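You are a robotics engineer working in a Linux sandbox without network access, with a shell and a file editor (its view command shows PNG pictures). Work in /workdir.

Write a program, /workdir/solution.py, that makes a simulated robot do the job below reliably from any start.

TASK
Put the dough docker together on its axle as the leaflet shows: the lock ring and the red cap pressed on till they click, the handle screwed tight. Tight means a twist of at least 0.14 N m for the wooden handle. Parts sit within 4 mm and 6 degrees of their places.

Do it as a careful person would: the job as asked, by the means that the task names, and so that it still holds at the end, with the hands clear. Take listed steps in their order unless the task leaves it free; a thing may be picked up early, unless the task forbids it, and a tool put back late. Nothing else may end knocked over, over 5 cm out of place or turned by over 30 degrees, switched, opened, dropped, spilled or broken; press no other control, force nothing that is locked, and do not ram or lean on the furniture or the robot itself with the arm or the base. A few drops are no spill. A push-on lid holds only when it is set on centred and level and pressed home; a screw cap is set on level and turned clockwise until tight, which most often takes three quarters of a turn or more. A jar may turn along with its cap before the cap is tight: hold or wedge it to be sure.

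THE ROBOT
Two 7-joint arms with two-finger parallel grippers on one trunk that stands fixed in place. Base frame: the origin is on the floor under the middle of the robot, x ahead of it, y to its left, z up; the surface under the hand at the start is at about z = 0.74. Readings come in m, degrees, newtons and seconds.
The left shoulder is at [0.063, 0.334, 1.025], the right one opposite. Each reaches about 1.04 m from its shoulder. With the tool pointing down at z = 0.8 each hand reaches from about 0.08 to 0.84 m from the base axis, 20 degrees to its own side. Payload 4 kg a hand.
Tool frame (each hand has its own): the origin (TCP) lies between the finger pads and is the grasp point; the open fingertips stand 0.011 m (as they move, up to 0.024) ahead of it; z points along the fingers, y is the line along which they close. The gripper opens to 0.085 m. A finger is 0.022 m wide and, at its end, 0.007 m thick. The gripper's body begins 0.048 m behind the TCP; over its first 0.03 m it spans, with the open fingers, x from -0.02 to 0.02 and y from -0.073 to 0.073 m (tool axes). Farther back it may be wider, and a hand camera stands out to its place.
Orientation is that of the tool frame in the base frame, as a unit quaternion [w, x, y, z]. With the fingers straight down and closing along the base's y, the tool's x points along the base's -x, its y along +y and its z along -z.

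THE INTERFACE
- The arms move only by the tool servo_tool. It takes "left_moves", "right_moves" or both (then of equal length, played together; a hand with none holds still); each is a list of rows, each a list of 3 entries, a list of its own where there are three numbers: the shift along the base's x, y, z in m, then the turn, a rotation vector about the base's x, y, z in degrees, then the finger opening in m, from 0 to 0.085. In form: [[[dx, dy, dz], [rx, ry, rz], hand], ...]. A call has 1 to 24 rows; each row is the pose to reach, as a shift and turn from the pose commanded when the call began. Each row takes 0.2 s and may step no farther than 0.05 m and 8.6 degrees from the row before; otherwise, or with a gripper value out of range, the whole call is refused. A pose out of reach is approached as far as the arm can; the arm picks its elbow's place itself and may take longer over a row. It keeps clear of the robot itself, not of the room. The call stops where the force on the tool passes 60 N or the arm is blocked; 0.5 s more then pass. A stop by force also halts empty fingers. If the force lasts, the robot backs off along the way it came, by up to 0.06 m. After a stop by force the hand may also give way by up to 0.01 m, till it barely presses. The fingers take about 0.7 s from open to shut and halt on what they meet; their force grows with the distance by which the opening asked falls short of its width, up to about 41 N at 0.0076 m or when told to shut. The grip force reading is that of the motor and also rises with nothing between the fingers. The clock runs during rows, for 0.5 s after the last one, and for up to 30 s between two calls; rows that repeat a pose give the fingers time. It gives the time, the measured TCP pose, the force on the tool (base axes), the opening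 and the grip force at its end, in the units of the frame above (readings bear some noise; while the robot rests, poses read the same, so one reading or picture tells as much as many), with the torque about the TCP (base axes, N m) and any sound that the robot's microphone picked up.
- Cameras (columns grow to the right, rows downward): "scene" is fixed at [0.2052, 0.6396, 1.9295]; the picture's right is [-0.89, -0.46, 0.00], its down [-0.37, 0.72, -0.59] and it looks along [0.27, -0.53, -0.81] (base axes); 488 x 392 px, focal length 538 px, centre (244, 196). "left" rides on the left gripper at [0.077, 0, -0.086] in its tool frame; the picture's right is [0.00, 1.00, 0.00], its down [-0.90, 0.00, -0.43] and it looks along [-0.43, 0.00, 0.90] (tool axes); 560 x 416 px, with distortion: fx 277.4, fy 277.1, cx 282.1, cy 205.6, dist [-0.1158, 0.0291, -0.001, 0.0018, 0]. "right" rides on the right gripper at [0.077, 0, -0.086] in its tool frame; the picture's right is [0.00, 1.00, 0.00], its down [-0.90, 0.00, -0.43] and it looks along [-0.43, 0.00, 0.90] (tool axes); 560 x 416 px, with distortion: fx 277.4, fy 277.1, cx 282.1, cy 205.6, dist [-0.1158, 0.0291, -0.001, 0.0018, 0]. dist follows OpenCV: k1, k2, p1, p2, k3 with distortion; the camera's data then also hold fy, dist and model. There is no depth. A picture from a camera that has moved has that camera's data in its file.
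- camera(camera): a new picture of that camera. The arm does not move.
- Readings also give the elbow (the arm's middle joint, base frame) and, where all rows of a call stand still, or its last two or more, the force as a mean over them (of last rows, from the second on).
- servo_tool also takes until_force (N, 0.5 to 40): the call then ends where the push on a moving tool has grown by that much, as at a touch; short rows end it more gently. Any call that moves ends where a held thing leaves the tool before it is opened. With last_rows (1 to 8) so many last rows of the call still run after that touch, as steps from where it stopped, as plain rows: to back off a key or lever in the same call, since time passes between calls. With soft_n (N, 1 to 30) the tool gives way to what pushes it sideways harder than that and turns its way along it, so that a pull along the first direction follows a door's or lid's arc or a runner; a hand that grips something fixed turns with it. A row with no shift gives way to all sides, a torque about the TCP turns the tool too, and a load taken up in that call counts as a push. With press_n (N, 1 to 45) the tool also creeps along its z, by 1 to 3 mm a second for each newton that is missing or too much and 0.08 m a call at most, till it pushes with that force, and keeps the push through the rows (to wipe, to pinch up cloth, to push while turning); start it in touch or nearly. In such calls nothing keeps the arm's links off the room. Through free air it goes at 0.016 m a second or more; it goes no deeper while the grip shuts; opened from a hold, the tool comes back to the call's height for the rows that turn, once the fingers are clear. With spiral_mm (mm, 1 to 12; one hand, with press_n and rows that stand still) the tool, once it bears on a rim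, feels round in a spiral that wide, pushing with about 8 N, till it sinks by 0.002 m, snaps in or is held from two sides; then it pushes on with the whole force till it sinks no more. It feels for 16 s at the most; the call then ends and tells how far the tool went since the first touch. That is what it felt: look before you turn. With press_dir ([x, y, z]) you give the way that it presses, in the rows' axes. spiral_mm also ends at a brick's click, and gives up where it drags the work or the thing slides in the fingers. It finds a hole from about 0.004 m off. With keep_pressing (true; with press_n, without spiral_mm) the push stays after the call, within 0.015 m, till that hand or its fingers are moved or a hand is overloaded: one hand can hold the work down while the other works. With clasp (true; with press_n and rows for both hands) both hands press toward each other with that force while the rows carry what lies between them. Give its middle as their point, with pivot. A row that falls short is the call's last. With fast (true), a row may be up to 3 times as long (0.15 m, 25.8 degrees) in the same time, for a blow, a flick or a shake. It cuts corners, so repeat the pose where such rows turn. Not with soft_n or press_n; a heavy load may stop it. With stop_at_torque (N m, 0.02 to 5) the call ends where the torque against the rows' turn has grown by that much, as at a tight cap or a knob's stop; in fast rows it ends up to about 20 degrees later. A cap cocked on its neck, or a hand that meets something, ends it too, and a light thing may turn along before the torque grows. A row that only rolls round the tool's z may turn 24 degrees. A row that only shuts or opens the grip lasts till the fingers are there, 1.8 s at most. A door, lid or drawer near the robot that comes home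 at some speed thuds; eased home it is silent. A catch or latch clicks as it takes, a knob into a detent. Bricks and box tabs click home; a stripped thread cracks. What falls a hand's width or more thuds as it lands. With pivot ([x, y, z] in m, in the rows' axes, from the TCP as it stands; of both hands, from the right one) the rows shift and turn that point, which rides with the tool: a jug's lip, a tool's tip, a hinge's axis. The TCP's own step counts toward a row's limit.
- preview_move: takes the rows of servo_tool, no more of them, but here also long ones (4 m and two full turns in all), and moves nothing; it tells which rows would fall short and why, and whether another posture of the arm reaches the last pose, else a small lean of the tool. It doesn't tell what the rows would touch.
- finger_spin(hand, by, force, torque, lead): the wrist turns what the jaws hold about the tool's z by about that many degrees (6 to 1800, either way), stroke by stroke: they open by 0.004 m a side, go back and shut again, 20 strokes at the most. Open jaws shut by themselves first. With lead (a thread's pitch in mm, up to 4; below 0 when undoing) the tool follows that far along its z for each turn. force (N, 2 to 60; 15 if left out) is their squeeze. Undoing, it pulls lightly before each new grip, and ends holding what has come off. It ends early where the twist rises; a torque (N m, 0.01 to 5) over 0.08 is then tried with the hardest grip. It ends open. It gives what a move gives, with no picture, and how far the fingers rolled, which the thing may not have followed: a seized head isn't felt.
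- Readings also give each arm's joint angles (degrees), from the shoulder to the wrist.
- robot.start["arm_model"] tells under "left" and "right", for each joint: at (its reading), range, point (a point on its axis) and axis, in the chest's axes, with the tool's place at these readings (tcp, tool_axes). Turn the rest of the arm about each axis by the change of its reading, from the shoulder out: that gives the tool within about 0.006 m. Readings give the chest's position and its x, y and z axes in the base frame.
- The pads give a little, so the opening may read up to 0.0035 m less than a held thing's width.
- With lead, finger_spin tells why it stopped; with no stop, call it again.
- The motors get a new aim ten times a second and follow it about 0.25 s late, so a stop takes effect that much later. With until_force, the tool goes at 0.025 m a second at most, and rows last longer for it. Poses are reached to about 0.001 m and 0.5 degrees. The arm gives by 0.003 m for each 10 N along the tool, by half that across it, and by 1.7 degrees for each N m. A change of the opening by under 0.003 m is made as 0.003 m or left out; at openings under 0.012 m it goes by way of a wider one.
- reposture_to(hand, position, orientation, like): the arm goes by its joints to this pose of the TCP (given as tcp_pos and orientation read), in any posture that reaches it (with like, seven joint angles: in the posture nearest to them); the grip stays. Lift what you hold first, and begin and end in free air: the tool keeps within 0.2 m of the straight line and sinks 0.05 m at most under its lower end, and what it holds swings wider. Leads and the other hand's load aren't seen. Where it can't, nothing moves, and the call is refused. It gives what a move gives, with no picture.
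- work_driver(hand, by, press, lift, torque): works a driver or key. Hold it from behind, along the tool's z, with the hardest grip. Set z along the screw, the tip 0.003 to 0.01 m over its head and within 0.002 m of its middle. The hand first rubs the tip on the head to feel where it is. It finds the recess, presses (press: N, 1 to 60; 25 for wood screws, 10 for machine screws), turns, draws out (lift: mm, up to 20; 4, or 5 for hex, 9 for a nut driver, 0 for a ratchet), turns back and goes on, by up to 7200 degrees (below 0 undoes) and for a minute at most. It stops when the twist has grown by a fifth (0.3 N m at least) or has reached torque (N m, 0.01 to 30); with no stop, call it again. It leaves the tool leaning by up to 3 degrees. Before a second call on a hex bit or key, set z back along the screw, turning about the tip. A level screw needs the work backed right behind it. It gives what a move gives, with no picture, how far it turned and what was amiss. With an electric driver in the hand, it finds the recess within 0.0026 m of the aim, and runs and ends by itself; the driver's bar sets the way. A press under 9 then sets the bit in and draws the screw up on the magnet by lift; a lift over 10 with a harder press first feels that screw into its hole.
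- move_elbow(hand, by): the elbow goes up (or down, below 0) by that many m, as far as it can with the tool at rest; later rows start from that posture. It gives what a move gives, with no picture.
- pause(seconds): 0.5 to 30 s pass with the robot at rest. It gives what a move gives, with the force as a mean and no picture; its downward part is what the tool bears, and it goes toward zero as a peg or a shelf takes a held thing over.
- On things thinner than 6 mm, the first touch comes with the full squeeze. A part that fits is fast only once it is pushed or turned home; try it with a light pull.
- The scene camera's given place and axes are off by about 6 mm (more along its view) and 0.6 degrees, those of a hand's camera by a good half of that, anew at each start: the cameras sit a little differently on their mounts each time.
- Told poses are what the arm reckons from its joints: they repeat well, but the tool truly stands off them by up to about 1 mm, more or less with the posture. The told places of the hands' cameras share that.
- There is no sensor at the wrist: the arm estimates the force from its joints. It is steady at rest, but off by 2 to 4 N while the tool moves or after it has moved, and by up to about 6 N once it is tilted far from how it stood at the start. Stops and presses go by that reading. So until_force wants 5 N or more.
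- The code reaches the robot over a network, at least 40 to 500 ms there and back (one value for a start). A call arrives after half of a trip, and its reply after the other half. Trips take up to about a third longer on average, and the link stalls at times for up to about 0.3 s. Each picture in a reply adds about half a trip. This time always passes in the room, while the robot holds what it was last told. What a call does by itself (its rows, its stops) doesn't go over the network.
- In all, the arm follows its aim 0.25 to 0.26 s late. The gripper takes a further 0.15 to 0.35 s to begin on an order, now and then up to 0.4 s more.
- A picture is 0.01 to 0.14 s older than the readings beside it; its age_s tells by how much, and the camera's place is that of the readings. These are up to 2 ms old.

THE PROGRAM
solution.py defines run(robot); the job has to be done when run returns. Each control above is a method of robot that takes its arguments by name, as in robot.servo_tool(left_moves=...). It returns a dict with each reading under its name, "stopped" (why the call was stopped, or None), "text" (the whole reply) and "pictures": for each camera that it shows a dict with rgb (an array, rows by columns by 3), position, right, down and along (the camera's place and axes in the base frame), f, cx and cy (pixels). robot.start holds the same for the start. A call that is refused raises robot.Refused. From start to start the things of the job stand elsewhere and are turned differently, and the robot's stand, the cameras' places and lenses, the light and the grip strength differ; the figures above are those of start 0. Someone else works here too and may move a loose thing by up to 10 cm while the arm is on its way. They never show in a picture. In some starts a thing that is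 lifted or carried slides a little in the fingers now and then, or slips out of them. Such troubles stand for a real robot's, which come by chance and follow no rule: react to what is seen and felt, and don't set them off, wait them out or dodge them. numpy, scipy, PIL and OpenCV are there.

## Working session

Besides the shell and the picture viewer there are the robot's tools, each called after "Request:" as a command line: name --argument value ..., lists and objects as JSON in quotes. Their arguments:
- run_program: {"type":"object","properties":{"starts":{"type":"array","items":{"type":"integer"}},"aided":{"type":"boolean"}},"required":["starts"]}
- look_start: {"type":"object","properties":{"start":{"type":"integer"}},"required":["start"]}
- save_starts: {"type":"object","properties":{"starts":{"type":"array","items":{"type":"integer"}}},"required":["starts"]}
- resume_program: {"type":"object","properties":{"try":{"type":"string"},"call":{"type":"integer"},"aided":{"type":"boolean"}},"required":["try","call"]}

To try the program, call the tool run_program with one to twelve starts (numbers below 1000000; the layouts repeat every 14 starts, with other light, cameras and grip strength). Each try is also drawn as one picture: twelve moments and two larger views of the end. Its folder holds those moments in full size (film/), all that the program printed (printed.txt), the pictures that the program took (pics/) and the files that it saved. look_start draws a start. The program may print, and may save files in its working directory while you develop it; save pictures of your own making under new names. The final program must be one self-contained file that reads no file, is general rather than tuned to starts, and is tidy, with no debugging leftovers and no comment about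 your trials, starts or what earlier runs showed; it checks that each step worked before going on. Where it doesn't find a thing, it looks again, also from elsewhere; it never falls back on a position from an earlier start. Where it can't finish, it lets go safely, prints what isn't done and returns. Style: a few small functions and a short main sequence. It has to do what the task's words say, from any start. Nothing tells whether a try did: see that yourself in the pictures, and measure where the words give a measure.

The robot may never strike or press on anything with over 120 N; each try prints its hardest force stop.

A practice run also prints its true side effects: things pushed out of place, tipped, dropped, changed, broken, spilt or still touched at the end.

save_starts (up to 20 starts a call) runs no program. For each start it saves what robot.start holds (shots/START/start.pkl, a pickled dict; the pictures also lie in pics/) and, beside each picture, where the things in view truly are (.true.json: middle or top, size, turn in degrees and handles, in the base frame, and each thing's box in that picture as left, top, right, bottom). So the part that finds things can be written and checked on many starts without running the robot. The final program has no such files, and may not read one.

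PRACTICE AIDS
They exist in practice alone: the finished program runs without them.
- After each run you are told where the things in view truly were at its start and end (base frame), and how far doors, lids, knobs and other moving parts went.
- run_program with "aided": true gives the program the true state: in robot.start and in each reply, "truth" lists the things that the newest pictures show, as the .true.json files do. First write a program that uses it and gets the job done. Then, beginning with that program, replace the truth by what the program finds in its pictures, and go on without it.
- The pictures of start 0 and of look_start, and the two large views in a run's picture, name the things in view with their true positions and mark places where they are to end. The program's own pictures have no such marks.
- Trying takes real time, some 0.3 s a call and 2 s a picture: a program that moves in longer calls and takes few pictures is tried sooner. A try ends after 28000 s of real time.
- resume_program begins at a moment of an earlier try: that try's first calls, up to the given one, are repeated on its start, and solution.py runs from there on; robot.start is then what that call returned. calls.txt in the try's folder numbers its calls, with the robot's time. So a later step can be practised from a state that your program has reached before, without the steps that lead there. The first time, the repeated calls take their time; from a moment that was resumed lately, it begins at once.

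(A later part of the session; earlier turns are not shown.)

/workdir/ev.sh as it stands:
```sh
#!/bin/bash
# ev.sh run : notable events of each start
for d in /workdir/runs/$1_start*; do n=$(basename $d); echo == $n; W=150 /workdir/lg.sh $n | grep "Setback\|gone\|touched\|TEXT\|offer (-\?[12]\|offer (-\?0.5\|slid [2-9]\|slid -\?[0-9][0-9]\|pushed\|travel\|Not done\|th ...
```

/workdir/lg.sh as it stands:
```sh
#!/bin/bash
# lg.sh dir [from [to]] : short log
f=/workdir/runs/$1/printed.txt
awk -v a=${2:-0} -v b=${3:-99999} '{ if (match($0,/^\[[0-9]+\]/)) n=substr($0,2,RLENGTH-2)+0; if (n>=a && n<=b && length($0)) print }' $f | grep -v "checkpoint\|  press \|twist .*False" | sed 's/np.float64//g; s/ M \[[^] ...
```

Request:
run_program --starts '[43,45,46,47,55,42]' --aided false

```text
start 43: the program ran to its end; ended at 874 s after 446 calls; force stops 0; side effects: none; picture: runs/025_start43/film.png
truly, at the start (base frame, m): brass collar middle [0.502, -0.376, 0.756], turned -139.0 degrees; brass collar middle [0.503, -0.208, 0.756], turned -109.0 degrees; square core middle [0.723, -0.221, 0.805], turned -137.0 degrees; spiked wheel middle [0.727, -0.004, 0.757], turned -57.0 degrees; spacer ring middle [0.587, -0.08, 0.757], turned -10.0 degrees; spiked wheel middle [0.713, 0.156, 0.757], turned -92.0 degrees; spacer ring middle [0.564, -0.415, 0.757], turned -142.0 degrees; spiked wheel middle [0.76, 0.264, 0.757], turned 127.0 degrees; spacer ring middle [0.66, -0.231, 0.757], turned -109.0 degrees; spiked wheel middle [0.614, 0.089, 0.757], turned 125.0 degrees; spacer ring middle [0.694, -0.339, 0.757], turned -51.0 degrees; spiked wheel middle [0.617, 0.2, 0.757], turned -93.0 degrees; lock ring middle [0.604, 0.304, 0.756], turned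 74.0 degrees; wooden handle middle [0.572, -0.232, 0.764], turned 34.0 degrees; handle cap middle [0.516, -0.102, 0.76], turned -161.0 degrees; docker axle middle [0.639, -0.066, 0.856], turned -92.0 degrees
truly, at the end (base frame, m): brass collar middle [0.638, -0.065, 0.944], turned -114.0 degrees; square core middle [0.638, -0.065, 0.888], turned -156.0 degrees; spiked wheel middle [0.639, -0.065, 0.845], turned -67.0 degrees; spiked wheel middle [0.638, -0.066, 0.884], turned -66.0 degrees; spacer ring middle [0.639, -0.065, 0.914], turned -66.0 degrees; spiked wheel middle [0.638, -0.065, 0.924], turned 116.0 degrees; spiked wheel middle [0.639, -0.065, 0.865], turned 114.0 degrees; spiked wheel middle [0.639, -0.065, 0.904], turned -156.0 degrees; lock ring middle [0.638, -0.065, 0.936], turned 25.0 degrees; wooden handle middle [0.638, -0.066, 0.987], turned -157.0 degrees; handle cap middle [0.638, -0.066, 1.027], turned -166.0 degrees; wooden tray middle [0.545, 0.679, 0.755], turned -92.0 degrees
9] twist 0.03 0.0239 False 0.3
[393] twist 0.25 0.0239 False 0.3
[397] twist 0.0 0.0239 False 0.3
[401] twist 0.06 0.0239 False 0.3
[405] twist 0.06 0.0239 False 0.3
[410] twist 0.25 0.0239 False 0.5
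[414] twist 0.73 0.0239 True 0.4
[414] checkpoint s14
[418] confirm cap [-0.5 -0.4 -0. ] [-0.   0.  -7.9] [0.94]
[418] bore [ 0.5153 -0.1035  0.7605] 0 0.9 1.05
[422] picked cap r t 841.6 z 0.7817 err [-0.1 -0.3  0. ] att [29. 22.  0.] F [-1.6, -1.0, -2.3] M [0.03, -0.38, 0.13] Mz -0.18 gap 0.0217 q [22, 39, -5, 117, 29, 3, -25]  
[426] held cap ref 0.3 slid 0.3 [-0.5 -0.9 -0. ] 0.0 0.93 
[426] sight [ 0.638  -0.0667] [-0.2  0.1] 9.9 0.92
[429]   offer (0, 0) depth 6.3 off [-0.9  0.1] r t 851.9 z 1.0492 err [-0.8  0.1  0.6] att [24. 22.  0.] F [0.4, -0.4, -0.6] M [-0.19, -0.14, 0.01] Mz -0.10 gap 0.0217 q [9, 32, -29, 70, 20, 60, -13]  
[430]   low 1.0197 r t 852.6 z 1.0492 err [-0.9  0.1  1.3] att [24. 22.  0.] F [0.3, -0.4, 0.4] M [-0.19, -0.14, 0.01] Mz -0.10 gap 0.0217 q [9, 32, -29, 70, 20, 60, -13]  
[433] inspect cap 0.1 0.88 [-0.3  0.7] others [] 
[433] checkpoint f15
[434] RESYNC r t 859.6 z 1.0899 err [-1.2  0.2 -0.4] att [24.  8.  0.] F [-0.5, -0.4, -1.6] M [-0.19, -0.07, -0.01] Mz -0.02 gap 0.0 q [19, 43, -17, 37, 12, 93, -6]  
[436]   touch 0.6 r t 862.4 z 1.0609 err [ 0.8 -0.1  0.6] att [24.  8. -0.] F [-2.2, -0.1, 0.9] M [-0.16, -0.2, 0.02] Mz -0.05 gap 0.0 q [19, 43, -17, 43, 12, 88, -6]  
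[437]   press 0.4 r t 863.2 z 1.0607 err [0.8 0.1 4.4] att [24.  8. -0.] F [-1.7, -0.7, 4.3] M [-0.07, -0.11, 0.02] Mz -0.03 gap 0.0 q [18, 42, -17, 43, 12, 88, -6]  
[438]   press 0.2 r t 863.9 z 1.0605 err [0.8 0.3 8.2] att [24.  8. -0.] F [-2.2, -0.2, 8.8] M [-0.2, -0.16, 0.01] Mz -0.05 gap 0.0 q [18, 42, -17, 44, 12, 87, -6]  
[439]   press -0.1 r t 864.7 z 1.0602 err [ 0.9  0.5 11.9] att [24.  8. -0.] F [-2.3, -0.5, 13.8] M [-0.28, 0.02, 0.04] Mz -0.08 gap 0.0 q [18, 42, -17, 44, 12, 87, -6]  
[440]   press -0.3 r t 865.5 z 1.0600 err [ 1.   0.7 15.7] att [24.  9. -0.] F [-1.7, -0.8, 17.7] M [-0.24, 0.07, 0.0] Mz -0.03 gap 0.0 q [18, 42, -17, 44, 12, 86, -6]  
[441]   press -0.4 r t 866.3 z 1.0599 err [ 0.8  0.4 19.6] att [24.  9. -0.] F [-0.7, -1.0, 23.0] M [-0.23, 0.21, 0.04] Mz -0.06 gap 0.0 q [18, 42, -17, 45, 12, 86, -6]  
[442]   press -1.0 r t 867.1 z 1.0593 err [ 1.2  0.4 23. ] att [24.  9. -0.] F [-2.5, -0.1, 26.6] M [-0.33, -0.12, -0.03] Mz -0.03 gap 0.0 q [18, 42, -17, 46, 12, 85, -6]  {'heard': 'snap'}
The docker is put together.
real 2384 s

start 45: the program ran to its end; ended at 1143 s after 546 calls; force stops 0; side effects: none; picture: runs/025_start45/film.png
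truly, at the start (base frame, m): brass collar middle [0.571, -0.242, 0.756], turned 88.0 degrees; brass collar middle [0.647, -0.232, 0.756], turned 30.0 degrees; square core middle [0.656, 0.005, 0.805], turned -91.0 degrees; spiked wheel middle [0.726, 0.223, 0.757], turned -80.0 degrees; spacer ring middle [0.745, -0.122, 0.757], turned -58.0 degrees; spiked wheel middle [0.587, 0.291, 0.757], turned -92.0 degrees; spacer ring middle [0.734, -0.256, 0.757], turned 175.0 degrees; spiked wheel middle [0.731, 0.338, 0.757], turned 41.0 degrees; spacer ring middle [0.762, 0.043, 0.757], turned 150.0 degrees; spiked wheel middle [0.653, 0.143, 0.757], turned 75.0 degrees; spacer ring middle [0.818, -0.219, 0.757], turned 56.0 degrees; spiked wheel middle [0.682, 0.48, 0.755], turned -90.0 degrees; lock ring middle [0.592, 0.415, 0.756], turned 79.0 degrees; wooden handle middle [0.66, -0.126, 0.764], turned -173.0 degrees; handle cap middle [0.602, 0.073, 0.76], turned 2.0 degrees; docker axle middle [0.686, 0.069, 0.856], turned -82.0 degrees
truly, at the end (base frame, m): brass collar middle [0.686, 0.069, 0.944], turned 116.0 degrees; spiked wheel middle [0.686, 0.07, 0.865], turned -112.0 degrees; spacer ring middle [0.686, 0.07, 0.875], turned -22.0 degrees; spiked wheel middle [0.686, 0.069, 0.884], turned -112.0 degrees; spacer ring middle [0.686, 0.069, 0.914], turned 158.0 degrees; spiked wheel middle [0.686, 0.07, 0.904], turned -22.0 degrees; spacer ring middle [0.686, 0.07, 0.855], turned 68.0 degrees; spiked wheel middle [0.686, 0.069, 0.845], turned 68.0 degrees; spacer ring middle [0.686, 0.069, 0.894], turned 68.0 degrees; spiked wheel middle [0.686, 0.069, 0.924], turned 158.0 degrees; lock ring middle [0.686, 0.069, 0.936], turned 69.0 degrees; wooden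 handle middle [0.686, 0.069, 0.987], turned -59.0 degrees; handle cap middle [0.686, 0.069, 1.027], turned -12.0 degrees
3
[451] twist 0.02 0.0242 False 0.1
[454] twist 0.02 0.0242 False 0.3
[458] twist 0.24 0.0242 False 0.3
[463] twist 0.01 0.0242 False 0.1
[466] twist 0.05 0.0242 False 0.4
[470] twist 0.38 0.0242 False 0.4
[475] twist 0.01 0.0242 False 0.2
[479] twist 0.02 0.0242 False 0.2
[482] twist 0.18 0.0242 False 0.4
[486] twist -0.05 0.0242 False 0.4
[491] twist 0.0 0.0242 False 0.1
[494] twist 0.0 0.0242 False 0.4
[498] twist -0.23 0.0242 False 0.4
[502] twist -0.12 0.0242 False 0.4
[506] twist -0.16 0.0242 False 0.4
[511] twist 0.02 0.0242 False 0.1
[515] twist 0.81 0.0242 True 0.4
[515] checkpoint s14
[519] confirm cap [ 0.1 -1.  -0. ] [-0.   0.   0.4] [0.98]
[519] bore [0.6024 0.0705 0.7605] 0 0.95 1.08
[523] picked cap r t 1102.6 z 0.7814 err [ 0.1  0.6 -0.3] att [46. 22. -0.] F [0.7, -0.8, 1.5] M [0.0, -0.03, 0.2] Mz -0.19 gap 0.0215 q [28, 53, -11, 82, 9, 25, 6]  
[527] held cap ref -1.1 slid 1.0 [ 0.1 -2.1 -0. ] -0.0 0.86 
[527] sight [0.6859 0.0669] [ 0.9 -0.5] 9.7 0.96
[530]   offer (0, 0) depth 6.6 off [0.  0.3] r t 1114.2 z 1.0488 err [-0.2  0.3  2.3] att [32. 23. -0.] F [-0.6, -1.0, 4.8] M [-0.09, -0.08, 0.05] Mz -0.09 gap 0.0215 q [30, 47, -8, 39, 7, 71, -3]  
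[531]   low 1.0194 r t 1115.1 z 1.0488 err [-0.2  0.3  2.7] att [32. 23. -0.] F [-0.6, -0.9, 4.8] M [-0.1, -0.09, 0.05] Mz -0.10 gap 0.0215 q [30, 47, -8, 39, 7, 71, -3]  
[534] inspect cap 1.1 0.85 [-0.4  0.1] others [] 
[534] checkpoint f15
[536] RESYNC l t 1128.7 z 1.0890 err [-0.  -0.5 -1.2] att [-24.  11.  -0.] F [-0.4, -0.4, 1.7] M [0.13, -0.03, 0.12] Mz -0.09 gap 0.0 q [21, 49, -8, 24, 6, 96, -1]  
[538]   touch 1.3 l t 1131.8 z 1.0615 err [0.2 0.6 1.3] att [-23.  11.  -0.] F [-1.6, -1.7, 0.7] M [0.32, -0.24, 0.03] Mz 0.05 gap 0.0 q [20, 47, -8, 33, 6, 89, -2]  
[539]   press 0.8 l t 1132.7 z 1.0610 err [0.2 0.7 4.8] att [-23.  11.  -0.] F [-2.3, -1.7, 5.0] M [0.46, -0.27, 0.22] Mz -0.11 gap 0.0 q [20, 47, -8, 34, 6, 88, -2]  
[540]   press -0.0 l t 1133.7 z 1.0602 err [-0.7  0.8  8. ] att [-23.  11.  -0.] F [-2.4, -0.5, 7.9] M [0.36, -0.07, 0.38] Mz -0.30 gap 0.0 q [20, 46, -8, 35, 6, 87, -2]  
[541]   press -0.1 l t 1134.7 z 1.0601 err [-0.6  0.5 11.9] att [-23.  12.   0.] F [-2.1, -0.1, 11.9] M [0.35, -0.11, 0.19] Mz -0.11 gap 0.0 q [20, 46, -8, 36, 6, 87, -2]  
[542]   press -0.4 l t 1135.6 z 1.0598 err [-0.2  0.3 15.6] att [-23.  12.   0.] F [-1.0, -0.4, 15.5] M [0.41, 0.04, 0.07] Mz 0.01 gap 0.0 q [20, 46, -8, 36, 6, 86, -2]  {'heard': 'snap'}
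The docker is put together.
real 2817 s

start 46: the program ran to its end; ended at 1071 s after 489 calls; force stops 0; side effects: none; picture: runs/025_start46/film.png
truly, at the start (base frame, m): brass collar middle [0.579, -0.075, 0.756], turned 108.0 degrees; brass collar middle [0.519, -0.06, 0.756], turned -102.0 degrees; square core middle [0.755, -0.003, 0.805], turned -84.0 degrees; spiked wheel middle [0.703, 0.077, 0.757], turned 93.0 degrees; spacer ring middle [0.722, -0.156, 0.757], turned 14.0 degrees; spiked wheel middle [0.625, 0.398, 0.757], turned 11.0 degrees; spacer ring middle [0.725, -0.302, 0.757], turned 21.0 degrees; spiked wheel middle [0.758, 0.41, 0.756], turned 107.0 degrees; spacer ring middle [0.639, -0.064, 0.757], turned 2.0 degrees; spiked wheel middle [0.604, 0.076, 0.757], turned -155.0 degrees; spacer ring middle [0.796, -0.242, 0.757], turned -7.0 degrees; spiked wheel middle [0.721, 0.256, 0.757], turned -42.0 degrees; lock ring middle [0.582, 0.158, 0.756], turned 58.0 degrees; wooden handle middle [0.601, -0.015, 0.764], turned 92.0 degrees; handle cap middle [0.476, -0.01, 0.76], turned 100.0 degrees; docker axle middle [0.655, 0.005, 0.856], turned -89.0 degrees
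truly, at the end (base frame, m): spiked wheel middle [0.654, 0.005, 0.865], turned 147.0 degrees; spiked wheel middle [0.655, 0.005, 0.904], turned -33.0 degrees; spiked wheel middle [0.655, 0.006, 0.924], turned 147.0 degrees; spiked wheel middle [0.654, 0.006, 0.845], turned -123.0 degrees; spiked wheel middle [0.655, 0.005, 0.884], turned -33.0 degrees; lock ring middle [0.655, 0.006, 0.936], turned 57.0 degrees; wooden handle middle [0.655, 0.005, 0.987], turned 118.0 degrees; handle cap middle [0.655, 0.005, 1.027], turned 110.0 degrees; wooden tray middle [0.515, 0.743, 0.755], turned -89.0 degrees
[398] twist -0.17 0.0239 False 0.6
[402] twist 0.12 0.0239 False 0.6
[406] twist 0.07 0.0239 False 0.6
[410] twist -0.07 0.0239 False 0.6
[414] twist -0.07 0.0239 False 0.6
[418] twist -0.05 0.0239 False 0.5
[422] twist 0.06 0.0239 False 0.5
[426] twist 0.06 0.0239 False 0.5
[430] twist 0.06 0.0239 False 0.5
[434] twist 0.0 0.0239 False 0.5
[439] twist 0.01 0.0239 False 0.1
[442] twist 0.18 0.0239 False 0.5
[446] twist -0.13 0.0239 False 0.5
[450] twist -0.01 0.0239 False 0.5
[454] twist 0.25 0.0239 False 0.4
[459] twist 0.55 0.0239 True 0.4
[459] checkpoint s14
[463] confirm cap [-0.3  0.5 -0. ] [-0.   0.   0.3] [0.96]
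[463] bore [ 0.4744 -0.01    0.7605] 0 0.92 1.05
[467] picked cap l t 1033.8 z 0.7817 err [ 0.1 -0.2  0. ] att [-39.  22.  -0.] F [0.0, 1.9, 1.4] M [-0.23, 0.19, 0.02] Mz -0.13 gap 0.0216 q [37, 40, -3, 112, 17, 7, -17]  
[471] held cap ref -0.2 slid 0.4 [ 0.5 -0.1 -0. ] 0.0 0.89 
[471] sight [0.6544 0.0047] [0.5 1.1] 5.0 0.92
[474]   offer (0, 0) depth 6.8 off [ 0.1 -0.5] l t 1046.1 z 1.0488 err [ 0.1 -0.5 -0.1] att [-29.  22.   0.] F [-1.1, 2.0, -0.9] M [-0.35, -0.1, 0.07] Mz -0.16 gap 0.0216 q [24, 37, -10, 59, 8, 64, -4]  
[475]   low 1.0193 l t 1047.1 z 1.0489 err [ 0.2 -0.6  0.2] att [-29.  22.   0.] F [-0.9, 1.9, -1.3] M [-0.35, -0.09, 0.08] Mz -0.17 gap 0.0216 q [24, 37, -10, 59, 8, 63, -4]  
[478] inspect cap 0.2 0.93 [-0.4 -0.3] others [] 
[478] checkpoint f15
[480]   touch 0.4 l t 1057.6 z 1.0606 err [ 0.1 -0.1  0.4] att [-29.  11.   0.] F [-1.2, 2.5, 1.7] M [-0.37, -0.02, 0.03] Mz -0.09 gap 0.0 q [26, 47, -9, 34, 7, 88, -2]  
[481]   press -0.0 l t 1058.6 z 1.0602 err [ 0.1 -0.2  4. ] att [-29.  11.   0.] F [-2.1, 1.3, 5.5] M [-0.22, -0.02, 0.21] Mz -0.24 gap 0.0 q [26, 47, -9, 34, 8, 88, -3]  
[482]   press -0.1 l t 1059.6 z 1.0601 err [ 0.4 -0.3  7.9] att [-29.  11.   0.] F [-2.1, 1.6, 9.3] M [-0.18, -0.01, 0.13] Mz -0.16 gap 0.0 q [26, 47, -9, 35, 8, 88, -3]  
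[483]   press -0.9 l t 1060.6 z 1.0593 err [ 0.2 -0.  11.1] att [-29.  12.   0.] F [-2.5, 1.6, 13.3] M [-0.06, -0.08, 0.14] Mz -0.14 gap 0.0 q [26, 46, -9, 36, 8, 87, -3]  
[484]   press -0.9 l t 1061.6 z 1.0593 err [ 0.3 -0.2 15.1] att [-29.  12.   0.] F [-2.7, 2.0, 17.0] M [-0.13, -0.09, 0.03] Mz -0.04 gap 0.0 q [26, 46, -9, 36, 8, 86, -3]  
[485]   press -1.3 l t 1062.6 z 1.0589 err [ 0.5 -0.4 18.7] att [-29.  12.   0.] F [-2.7, 2.2, 20.7] M [-0.29, -0.17, 0.05] Mz -0.09 gap 0.0 q [26, 46, -9, 37, 8, 86, -3]  {'heard': 'snap'}
The docker is put together.
real 2756 s

start 47: the program ran to its end; ended at 931 s after 478 calls; force stops 0; side effects: none; picture: runs/025_start47/film.png
truly, at the start (base frame, m): brass collar middle [0.567, -0.003, 0.756], turned -89.0 degrees; brass collar middle [0.501, -0.299, 0.756], turned -146.0 degrees; square core middle [0.682, -0.176, 0.805], turned 172.0 degrees; spiked wheel middle [0.615, -0.18, 0.757], turned -171.0 degrees; spacer ring middle [0.754, -0.085, 0.757], turned -164.0 degrees; spiked wheel middle [0.724, 0.121, 0.757], turned -89.0 degrees; spacer ring middle [0.687, -0.394, 0.757], turned 168.0 degrees; spiked wheel middle [0.728, 0.235, 0.757], turned -131.0 degrees; spacer ring middle [0.661, -0.321, 0.757], turned 167.0 degrees; spiked wheel middle [0.695, 0.007, 0.757], turned -107.0 degrees; spacer ring middle [0.605, -0.427, 0.757], turned 2.0 degrees; spiked wheel middle [0.629, 0.12, 0.757], turned -89.0 degrees; lock ring middle [0.796, 0.152, 0.756], turned -152.0 degrees; wooden handle middle [0.599, -0.102, 0.764], turned 79.0 degrees; handle cap middle [0.582, -0.356, 0.76], turned -7.0 degrees; docker axle middle [0.661, -0.105, 0.856], turned -89.0 degrees
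truly, at the end (base frame, m): brass collar middle [0.661, -0.105, 0.944], turned -135.0 degrees; square core middle [0.661, -0.105, 0.888], turned 108.0 degrees; spiked wheel middle [0.661, -0.105, 0.845], turned -163.0 degrees; spiked wheel middle [0.661, -0.105, 0.904], turned -70.0 degrees; spiked wheel middle [0.662, -0.105, 0.924], turned -162.0 degrees; spiked wheel middle [0.661, -0.105, 0.865], turned -72.0 degrees; spiked wheel middle [0.661, -0.105, 0.884], turned -72.0 degrees; lock ring middle [0.661, -0.105, 0.936], turned -163.0 degrees; wooden handle middle [0.661, -0.105, 0.987], turned 104.0 degrees; handle cap middle [0.661, -0.105, 1.027], turned 15.0 degrees; wooden tray middle [0.528, 0.634, 0.755], turned -89.0 degrees
f14
[382] inspect handle 3.8 0.83 [0.  0.3] others [] 
[386] twist 0.01 0.0241 False 0.2
[390] twist -0.04 0.0241 False 0.2
[394] twist 0.05 0.0241 False 0.2
[398] twist 0.11 0.0241 False 0.2
[402] twist 0.07 0.0241 False 0.2
[407] twist 0.0 0.0241 False 0.1
[411] twist 0.06 0.0241 False 0.2
[415] twist -0.09 0.0241 False 0.2
[419] twist -0.02 0.0241 False 0.2
[423] twist -0.08 0.0241 False 0.2
[427] twist -0.19 0.0241 False 0.2
[431] twist -0.03 0.0241 False 0.2
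[435] twist 0.02 0.0241 False 0.2
[439] twist 0.02 0.0241 False 0.2
[443] twist -0.03 0.0241 False 0.2
[448] twist 0.55 0.0241 True 0.1
[448] checkpoint s14
[452] confirm cap [ 0.   0.2 -0. ] [-0.   0.  -2.1] [0.98]
[452] bore [ 0.5819 -0.3548  0.7605] 0 0.95 1.04
[456] picked cap r t 899.7 z 0.7815 err [-0.6  0.  -0.2] att [-1. 22.  0.] F [-1.3, 0.6, 0.8] M [-0.01, 0.0, 0.06] Mz -0.06 gap 0.0218 q [-4, 39, -1, 115, -8, 4, 11]  
[460] held cap ref -2.1 slid 2.8 [-0.5  0.3 -2.8] -0.0 0.85 
[460] sight [ 0.6608 -0.1041] [0.1 0.6] 5.0 0.95
[463]   offer (0, 0) depth 7.3 off [-0.3  0.2] r t 910.7 z 1.0510 err [-0.3  0.1 -0. ] att [20. 22.  0.] F [-1.5, 0.4, 0.7] M [0.18, 0.04, 0.02] Mz 0.05 gap 0.0218 q [18, 31, -4, 68, 2, 59, -1]  
[464]   low 1.0190 r t 911.5 z 1.0513 err [-0.3  0.1  0.3] att [20. 22.  0.] F [-1.5, 0.4, 0.7] M [0.18, 0.05, 0.03] Mz 0.04 gap 0.0218 q [18, 31, -4, 68, 2, 59, -1]  
[467] inspect cap 0.4 0.85 [ 0.1 -0.1] others [] 
[467] checkpoint f15
[469]   touch 0.9 r t 920.3 z 1.0612 err [-0.   0.5  0.9] att [20.  8. -0.] F [0.4, 1.7, 0.3] M [-0.07, 0.09, 0.03] Mz -0.03 gap 0.0 q [20, 43, -3, 42, 2, 88, -1]  
[470]   press 0.6 r t 921.1 z 1.0609 err [-0.1  0.6  4.6] att [20.  8. -0.] F [0.2, 1.6, 4.6] M [-0.08, 0.1, 0.02] Mz -0.03 gap 0.0 q [20, 42, -3, 42, 2, 87, -1]  
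[471]   press 0.1 r t 921.8 z 1.0604 err [-0.7  0.4  8.1] att [20.  8. -0.] F [-0.1, 1.7, 9.2] M [-0.1, 0.11, 0.03] Mz -0.04 gap 0.0 q [20, 42, -3, 43, 2, 87, -1]  
[472]   press -0.3 r t 922.6 z 1.0600 err [-0.9  0.5 11.7] att [20.  9. -0.] F [-0.8, 1.5, 13.7] M [-0.13, 0.18, 0.01] Mz -0.02 gap 0.0 q [20, 42, -3, 43, 2, 86, -1]  
[473]   press -0.4 r t 923.4 z 1.0599 err [-0.7  0.4 15.6] att [20.  9. -0.] F [-0.8, 1.7, 18.9] M [-0.1, 0.19, 0.02] Mz -0.02 gap 0.0 q [20, 42, -3, 44, 2, 86, -1]  
[474]   press -1.0 r t 924.2 z 1.0593 err [-0.2  0.4 19. ] att [20.  9. -0.] F [-0.4, 1.9, 22.0] M [-0.19, 0.18, 0.01] Mz -0.03 gap 0.0 q [20, 42, -3, 44, 2, 85, -1]  {'heard': 'snap'}
The docker is put together.
real 2466 s

start 55: the program ran to its end; ended at 1295 s after 568 calls; force stops 0; side effects: none; picture: runs/025_start55/film.png
truly, at the start (base frame, m): brass collar middle [0.485, -0.109, 0.756], turned -76.0 degrees; brass collar middle [0.466, -0.047, 0.756], turned 147.0 degrees; square core middle [0.604, -0.182, 0.805], turned 106.0 degrees; spiked wheel middle [0.711, 0.075, 0.757], turned -93.0 degrees; spacer ring middle [0.711, -0.111, 0.757], turned -68.0 degrees; spiked wheel middle [0.738, 0.183, 0.757], turned 146.0 degrees; spacer ring middle [0.708, -0.33, 0.757], turned -60.0 degrees; spiked wheel middle [0.595, 0.301, 0.754], turned -133.0 degrees; spacer ring middle [0.639, -0.273, 0.757], turned 112.0 degrees; spiked wheel middle [0.624, -0.041, 0.757], turned 118.0 degrees; spacer ring middle [0.631, -0.456, 0.757], turned 137.0 degrees; spiked wheel middle [0.569, 0.093, 0.757], turned -44.0 degrees; lock ring middle [0.679, 0.289, 0.756], turned -18.0 degrees; wooden handle middle [0.729, -0.277, 0.764], turned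 163.0 degrees; handle cap middle [0.553, -0.157, 0.76], turned -101.0 degrees; docker axle middle [0.638, -0.107, 0.856], turned -90.0 degrees
truly, at the end (base frame, m): brass collar middle [0.638, -0.107, 0.944], turned 126.0 degrees; square core middle [0.638, -0.107, 0.888], turned 107.0 degrees; spiked wheel middle [0.638, -0.107, 0.865], turned -73.0 degrees; spiked wheel middle [0.638, -0.107, 0.904], turned 107.0 degrees; spiked wheel middle [0.639, -0.107, 0.924], turned 107.0 degrees; spiked wheel middle [0.638, -0.107, 0.845], turned 108.0 degrees; spiked wheel middle [0.638, -0.107, 0.884], turned -72.0 degrees; lock ring middle [0.638, -0.107, 0.936], turned -73.0 degrees; wooden handle middle [0.638, -0.107, 0.987], turned -71.0 degrees; handle cap middle [0.638, -0.107, 1.027], turned -104.0 degrees
he tool changed by as muc 
[445]   started 0.9536 r t 1012.4 z 1.0165 err [-0.6 -0.1  3.7] att [-24.  22.  -0.] F [-0.7, -1.5, 5.1] M [-0.29, -0.07, 0.17] Mz -0.24 gap 0.0241 q [24, 35, -12, 68, 27, 68, -65]  
[448] inspect handle 5.3 0.91 [-0.3  0.3] others [] 
[448] checkpoint f14
[450] inspect handle 5.1 0.92 [-0.3  0.4] others [] 
[455] twist -0.01 0.0241 False 0.3
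[459] twist -0.05 0.0241 False 0.3
[464] twist 0.0 0.0241 False 0.3
[469] twist 0.01 0.0241 False 0.4
[472] twist 0.06 0.0241 False 0.3
[476] twist 0.02 0.0241 False 0.3
[481] twist 0.02 0.0241 False 0.6
[484] twist 0.06 0.0241 False 0.3
[489] twist 0.04 0.0241 False 0.6
[492] twist 0.04 0.0241 False 0.2
[496] twist 0.04 0.0241 False 0.2
[501] twist 0.02 0.0241 False 0.2
[504] twist -0.08 0.0241 False 0.2
[508] twist -0.02 0.0241 False 0.2
[512] twist -0.02 0.0241 False 0.2
[516] twist 0.01 0.0241 False 0.2
[520] twist 0.24 0.0241 False 0.2
[524] twist -0.03 0.0241 False 0.2
[529] twist 0.02 0.0241 False 0.3
[532] twist -0.11 0.0241 False 0.2
[537] twist 0.12 0.0241 False 0.5
[541] twist 0.77 0.0241 True 0.3
[541] checkpoint s14
[545] confirm cap [ 1.  -0.1 -0. ] [-0.   0.  -0.4] [0.93]
[545] bore [ 0.5533 -0.1578  0.7605] 0 0.89 1.04
[549] picked cap r t 1261.6 z 0.7810 err [ 0.2  0.3 -0.4] att [24. 27. -0.] F [1.9, 2.0, 2.5] M [-0.49, 0.36, 0.22] Mz -0.34 gap 0.0221 q [16, 39, -2, 120, 14, -6, -9]  
[553] held cap ref -0.1 slid 0.2 [-0.1 -1.3 -0. ] 0.0 0.94 
[553] sight [ 0.6381 -0.1074] [0.2 0.1] 4.9 0.95
[556]   offer (0, 0) depth 6.6 off [ 0.  -0.2] r t 1273.7 z 1.0479 err [-0.  -0.2  0. ] att [21. 27. -0.] F [2.0, 1.2, 1.3] M [-0.2, 0.32, 0.25] Mz -0.26 gap 0.0221 q [8, 26, -20, 81, 14, 48, -10]  
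[557]   low 1.0194 r t 1274.7 z 1.0479 err [-0.  -0.2  0.4] att [21. 27. -0.] F [2.2, 1.0, 2.5] M [-0.18, 0.35, 0.26] Mz -0.25 gap 0.0221 q [8, 26, -20, 81, 14, 48, -11]  
[560] inspect cap 1.9 0.79 [-0.2 -0.1] others [] 
[560] checkpoint f15
[562]   touch 0.6 r t 1285.2 z 1.0609 err [0.4 0.2 0.6] att [21.  8.  0.] F [-0.9, -0.3, 3.6] M [-0.21, -0.14, 0.25] Mz -0.28 gap 0.0 q [16, 39, -12, 49, 8, 84, -5]  
[563]   press 0.3 r t 1286.3 z 1.0606 err [0.1 0.3 4.3] att [21.  8.  0.] F [-0.4, -0.6, 8.3] M [-0.18, -0.01, 0.23] Mz -0.25 gap 0.0 q [16, 39, -12, 50, 8, 84, -5]  
[564]   press -0.9 r t 1287.3 z 1.0594 err [0.1 0.5 7.1] att [21.  8.  0.] F [-1.2, -1.3, 10.7] M [-0.06, -0.12, 0.23] Mz -0.24 gap 0.0 q [16, 39, -12, 50, 8, 84, -5]  {'heard': 'snap'}
The docker is put together.
real 3099 s

start 42: the program ran to its end; ended at 983 s after 493 calls; force stops 0; side effects: none; picture: runs/025_start42/film.png
truly, at the start (base frame, m): brass collar middle [0.439, -0.289, 0.744], turned -52.0 degrees; brass collar middle [0.551, -0.163, 0.756], turned -151.0 degrees; square core middle [0.72, -0.228, 0.805], turned -93.0 degrees; spiked wheel middle [0.723, -0.143, 0.757], turned -23.0 degrees; spacer ring middle [0.715, -0.308, 0.757], turned -93.0 degrees; spiked wheel middle [0.816, 0.231, 0.756], turned 10.0 degrees; spacer ring middle [0.581, -0.436, 0.757], turned 67.0 degrees; spiked wheel middle [0.729, 0.253, 0.757], turned 114.0 degrees; spacer ring middle [0.646, -0.157, 0.757], turned 39.0 degrees; spiked wheel middle [0.596, -0.004, 0.757], turned 21.0 degrees; spacer ring middle [0.669, -0.44, 0.757], turned -146.0 degrees; spiked wheel middle [0.608, 0.13, 0.757], turned -134.0 degrees; lock ring middle [0.739, 0.124, 0.756],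 turned 21.0 degrees; wooden handle middle [0.61, -0.278, 0.764], turned -111.0 degrees; handle cap middle [0.499, -0.182, 0.76], turned -86.0 degrees; docker axle middle [0.656, -0.104, 0.856], turned -93.0 degrees
truly, at the end (base frame, m): brass collar middle [0.656, -0.105, 0.944], turned -3.0 degrees; square core middle [0.656, -0.105, 0.888], turned -71.0 degrees; spiked wheel middle [0.655, -0.105, 0.865], turned 19.0 degrees; spiked wheel middle [0.656, -0.105, 0.924], turned 19.0 degrees; spiked wheel middle [0.656, -0.105, 0.904], turned 110.0 degrees; spiked wheel middle [0.656, -0.105, 0.845], turned 19.0 degrees; spiked wheel middle [0.656, -0.105, 0.884], turned -161.0 degrees; lock ring middle [0.656, -0.105, 0.936], turned 19.0 degrees; wooden handle middle [0.656, -0.105, 0.987], turned -161.0 degrees; handle cap middle [0.656, -0.105, 1.027], turned -81.0 degrees
-0.04, 0.08] Mz -0.05 gap 0.024 q [33, 36, 7, 65, 14, 66, -56]  
[392] inspect handle 3.4 0.86 [0.4 0.7] others [] 
[392] checkpoint f14
[394] inspect handle 3.4 0.85 [0.5 0.7] others [] 
[399] twist -0.05 0.024 False 0.2
[403] twist 0.07 0.024 False 0.2
[407] twist -0.01 0.024 False 0.2
[411] twist -0.04 0.024 False 0.2
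[415] twist 0.08 0.024 False 0.2
[419] twist 0.06 0.024 False 0.2
[423] twist -0.01 0.024 False 0.2
[427] twist 0.07 0.024 False 0.2
[431] twist -0.03 0.024 False 0.2
[435] twist -0.1 0.024 False 0.2
[439] twist -0.02 0.024 False 0.2
[443] twist 0.04 0.024 False 0.2
[447] twist 0.03 0.024 False 0.2
[451] twist -0.04 0.024 False 0.2
[455] twist 0.04 0.024 False 0.2
[460] twist 0.26 0.024 False 0.1
[464] twist 0.76 0.0244 True 0.1
[464] checkpoint s14
[468] confirm cap [-0.  -0.4 -0. ] [-0.   0.  -0.9] [0.96]
[468] bore [ 0.4988 -0.1835  0.7605] 0 0.9 1.07
[472] picked cap r t 952.7 z 0.7820 err [-0.2  0.3  0.3] att [16. 22.  0.] F [0.6, -1.7, -1.7] M [0.21, -0.04, 0.24] Mz -0.15 gap 0.0216 q [21, 36, 2, 126, 7, -4, -10]  
[476] held cap ref 0.3 slid 0.1 [-0.3 -0.9 -0. ] -0.0 0.83 
[476] sight [ 0.6563 -0.1055] [0.3 0.8] 7.1 0.91
[479]   offer (0, 0) depth 6.9 off [-0.4 -0.3] r t 963.0 z 1.0491 err [-0.4 -0.3  0.7] att [20. 22.  0.] F [-0.3, -1.0, 0.5] M [0.19, -0.01, 0.17] Mz -0.09 gap 0.0216 q [18, 30, -5, 70, 3, 58, -3]  
[480]   low 1.0190 r t 963.8 z 1.0490 err [-0.5 -0.3  0.7] att [20. 22.  0.] F [-0.2, -0.9, 0.9] M [0.19, -0.02, 0.16] Mz -0.08 gap 0.0216 q [18, 30, -5, 70, 3, 58, -3]  
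[483] inspect cap 0.4 0.77 [0.1 0. ] others [] 
[483] checkpoint f15
[485]   touch -0.0 r t 973.0 z 1.0603 err [-0.2 -0.2 -0. ] att [20.  8. -0.] F [-1.1, -1.0, -1.2] M [0.27, -0.21, 0.13] Mz -0.10 gap 0.0 q [19, 42, -4, 44, 3, 87, -2]  
[486]   press -0.3 r t 973.8 z 1.0600 err [-0.2 -0.1  3.7] att [20.  8. -0.] F [-1.9, -0.6, 3.3] M [0.2, -0.23, 0.14] Mz -0.12 gap 0.0 q [19, 41, -4, 44, 3, 86, -2]  
[487]   press -0.4 r t 974.6 z 1.0599 err [-0.3  0.2  7.6] att [20.  8. -0.] F [-2.0, -0.9, 8.2] M [0.18, -0.12, 0.13] Mz -0.11 gap 0.0 q [19, 41, -4, 44, 3, 86, -2]  
[488]   press -0.8 r t 975.4 z 1.0595 err [-0.5  0.4 11.2] att [20.  9. -0.] F [-2.5, -0.7, 11.9] M [0.12, -0.1, 0.13] Mz -0.12 gap 0.0 q [19, 41, -4, 45, 3, 86, -2]  
[489]   press -1.4 r t 976.2 z 1.0589 err [ 0.4  0.9 14.6] att [20.  9. -0.] F [-1.6, -0.9, 16.0] M [0.18, -0.02, 0.17] Mz -0.14 gap 0.0 q [19, 41, -4, 45, 3, 85, -2]  {'heard': 'snap'}
The docker is put together.
real 2583 s
```

```bash
cd /workdir; ./ev.sh 025; grep -c RESYNC runs/025*/printed.txt
```

```text
== 025_start42
[315] held lock ring ref -1.3 slid 2.1 [0.4 -1.2 -2.1] 16.7 0.72 
2
== 025_start43
[295] offer (-1, 0) depth 9.5 off [-0.9 -0.2] r z 0.9789 gap 0.0196
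[334] held handle ref -3.5 slid 5.5 [0.4 -1. -5.5] 0.0 0.79 
2
== 025_start45
[110] offer (-1, 0) depth 9.9 off [-1.4 -0.2] r z 0.9562 gap 0.0316
[135] offer (-1, 0) depth 10.5 off [-0.4 0.8] l z 0.9534 gap 0.0542
Setback: the fingers missed the wheel.
[302] travel l z 0.8564 gap 0.0437 stopped in row 5 (left hand): the 
Setback: stopped in row 5 (left hand): the held thing left the tool
[349] offer (-1, 0) depth 7.2 off [-0.7 0.1] l z 0.9590 gap 0.0386
2
== 025_start46
Setback: the fingers missed the spacer.
2
== 025_start47
Setback: the fingers missed the collar.
[276] travel l z 1.0300 gap 0.0269 stopped in row 4 (left hand): th
Setback: stopped in row 4 (left hand): the held thing left the tool
[372] held handle ref -3.6 slid 7.2 [0.3 -0.6 -7.2] -0.0 0.76 
[460] held cap ref -2.1 slid 2.8 [-0.5 0.3 -2.8] -0.0 0.85 
2
      1 'heard': 'thud'
== 025_start55
[63] travel r z 1.0306 gap 0.0085 stopped in row 19 (right hand): th
Setback: stopped in row 19 (right hand): the held thing left the tool
[256] travel l z 1.0197 gap 0.0435 stopped in row 13 (left hand): the
Setback: stopped in row 13 (left hand): the held thing left the tool
[334] travel l z 0.8522 gap 0.0439 stopped in row 4 (left hand): th
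Setback: stopped in row 4 (left hand): the held thing left the tool
2
      2 'heard': 'thud'
runs/025_start42/printed.txt:0
runs/025_start43/printed.txt:1
runs/025_start45/printed.txt:1
runs/025_start46/printed.txt:0
runs/025_start47/printed.txt:0
runs/025_start55/printed.txt:1
```

View /workdir/runs/025_start46/film.png

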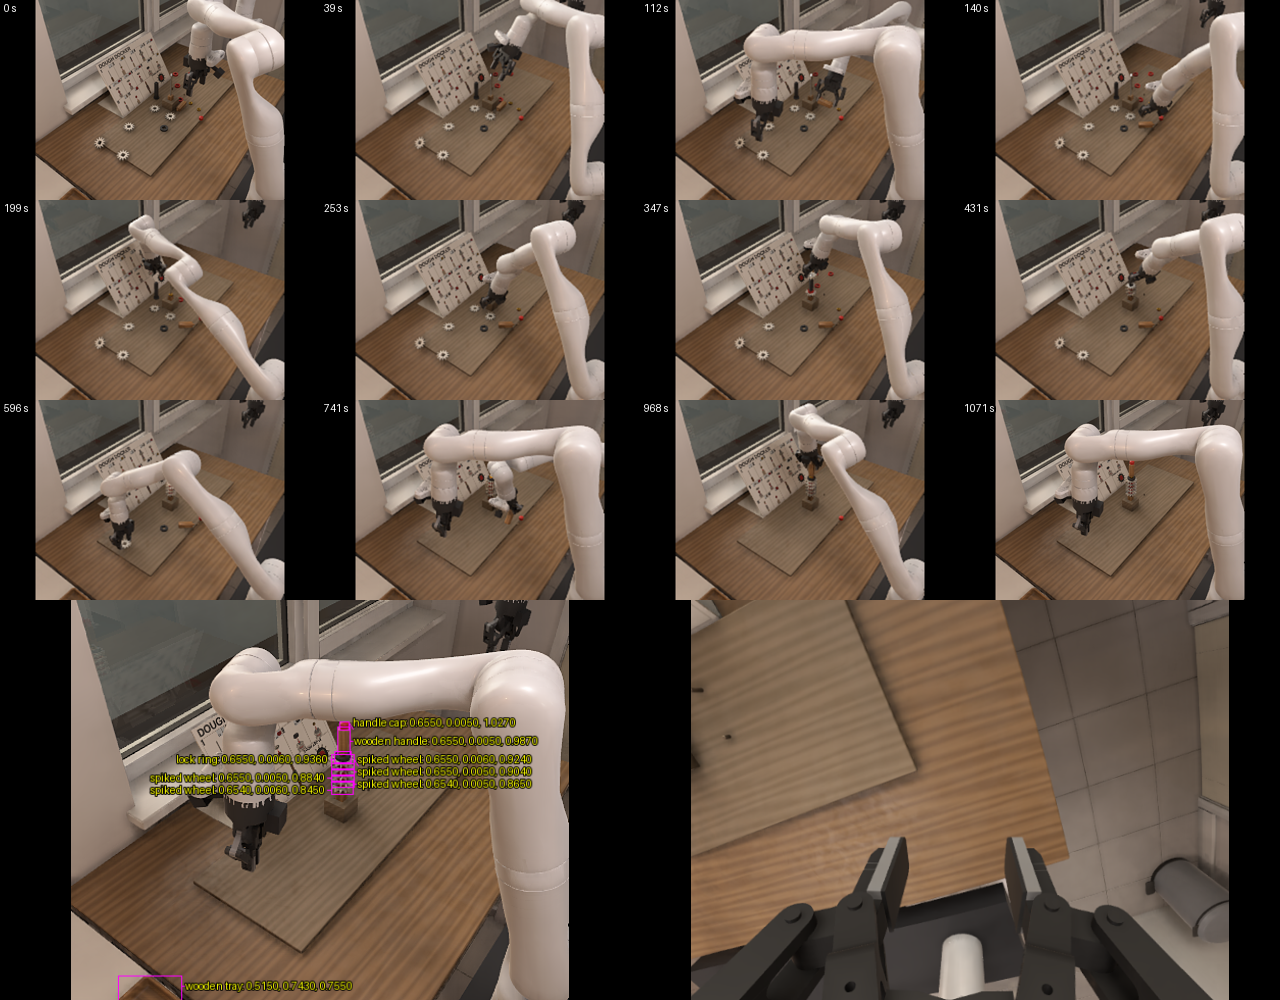

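```bash
cd /workdir && for d in runs/02[0-5]_*; do n=$(basename $d); W=400 ./lg.sh $n | grep -B2 -A7 "Setback.*held thing left" | grep "picked\|travel\|found" | sed 's/ err .*gap/ gap/; s/ q \[[^]]*\]//; s/(right hand.*//; s/(left hand.*//' | cut -c1-210 | sed "s/^/${n:9} /"; done
```

```text
38 [395] travel l z 0.9099 gap 0.0437 stopped in row 10 
38 [411] picked wheel l z 0.7782 gap 0.0444 
35 [300] travel r z 0.8467 gap 0.0199 stopped in row 4 
35 [310] found [('spacer', [0.678, -0.37, 0.757], 0, (0.81))]
35 [317] picked spacer r z 0.7789 gap 0.0311 
36 [139] travel r z 0.9699 gap 0.0198 stopped in row 10 
36 [149] found [('cap', [0.489, -0.081, 0.761], 0, (0.84)), ('spacer', [0.59, -0.092, 0.757], 0, (0.8)), ('spacer', [0.709, -0.142, 0.757], 0, (0.76))]
36 [156] picked spacer r z 0.7792 gap 0.0314 
37 [280] travel l z 0.8798 gap 0.0267 stopped in row 19 
37 [290] found [('lock ring', [0.734, 0.28, 0.757], 0, (0.56))]
37 [297] picked lock ring l z 0.7780 gap 0.0387 
37 [477] travel r z 0.9388 gap 0.0105 stopped in row 8 
37 [487] found [('cap', [0.502, -0.26, 0.761], 0, (0.87))]
37 [496] picked cap r z 0.7815 gap 0.0217 
37 [498] travel r z 1.0906 gap 0.0105 stopped in row 17 
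37 [507] found []
37 [531] found [('cap', [0.589, -0.398, 0.761], 0, (0.77))]
37 [538] picked cap r z 0.7819 gap 0.0236 
39 [313] travel l z 0.9645 gap 0.0272 stopped in row 10 
39 [323] found [('handle', [0.585, 0.181, 0.791], 0, (0.79)), ('lock ring', [0.646, 0.313, 0.757], 0, (0.63))]
39 [330] picked lock ring l z 0.7782 gap 0.0388 
41 [343] travel l z 1.0297 gap 0.027 stopped in row 19 
41 [354] found [('lock ring', [0.584, -0.014, 0.757], 0, (0.85))]
41 [361] picked lock ring l z 0.7787 gap 0.0384 
45 [302] travel l z 0.8564 gap 0.0437 stopped in row 5 
45 [312] found [('wheel', [0.653, 0.341, 0.757], 0, (0.92)), ('lock ring', [0.593, 0.414, 0.757], 0, (0.78))]
45 [319] picked wheel l z 0.7761 gap 0.0542 
47 [276] travel l z 1.0300 gap 0.0269 stopped in row 4 
47 [286] found [('lock ring', [0.641, -0.044, 0.757], 0, (0.66))]
47 [295] picked lock ring l z 0.7791 gap 0.0388 
55 [63] travel r z 1.0306 gap 0.0085 stopped in row 19 
55 [73] found [('wheel', [0.624, -0.042, 0.757], 0, (0.81)), ('core', [0.603, -0.183, 0.805], 0, (0.55)), ('cap', [0.553, -0.158, 0.761], 0, (0.51))]
55 [97] found [('lock ring', [0.679, 0.288, 0.757], 0, (0.94)), ('wheel', [0.624, -0.041, 0.757], 0, (0.93)), ('wheel', [0.712, 0.074, 0.757], 0, (0.9)), ('spacer', [0.638, -0.273, 0.757], 0, (0.9)), ('spacer', [0
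55 [256] travel l z 1.0197 gap 0.0435 stopped in row 13 
55 [266] found [('wheel', [0.738, 0.184, 0.757], 0, (0.82)), ('lock ring', [0.679, 0.289, 0.757], 0, (0.71))]
55 [273] picked wheel l z 0.7759 gap 0.0561 
55 [334] travel l z 0.8522 gap 0.0439 stopped in row 4 
55 [344] found [('wheel', [0.594, 0.242, 0.757], 0, (0.82)), ('lock ring', [0.679, 0.289, 0.757], 0, (0.77))]
55 [352] picked wheel l z 0.7763 gap 0.0544 
```

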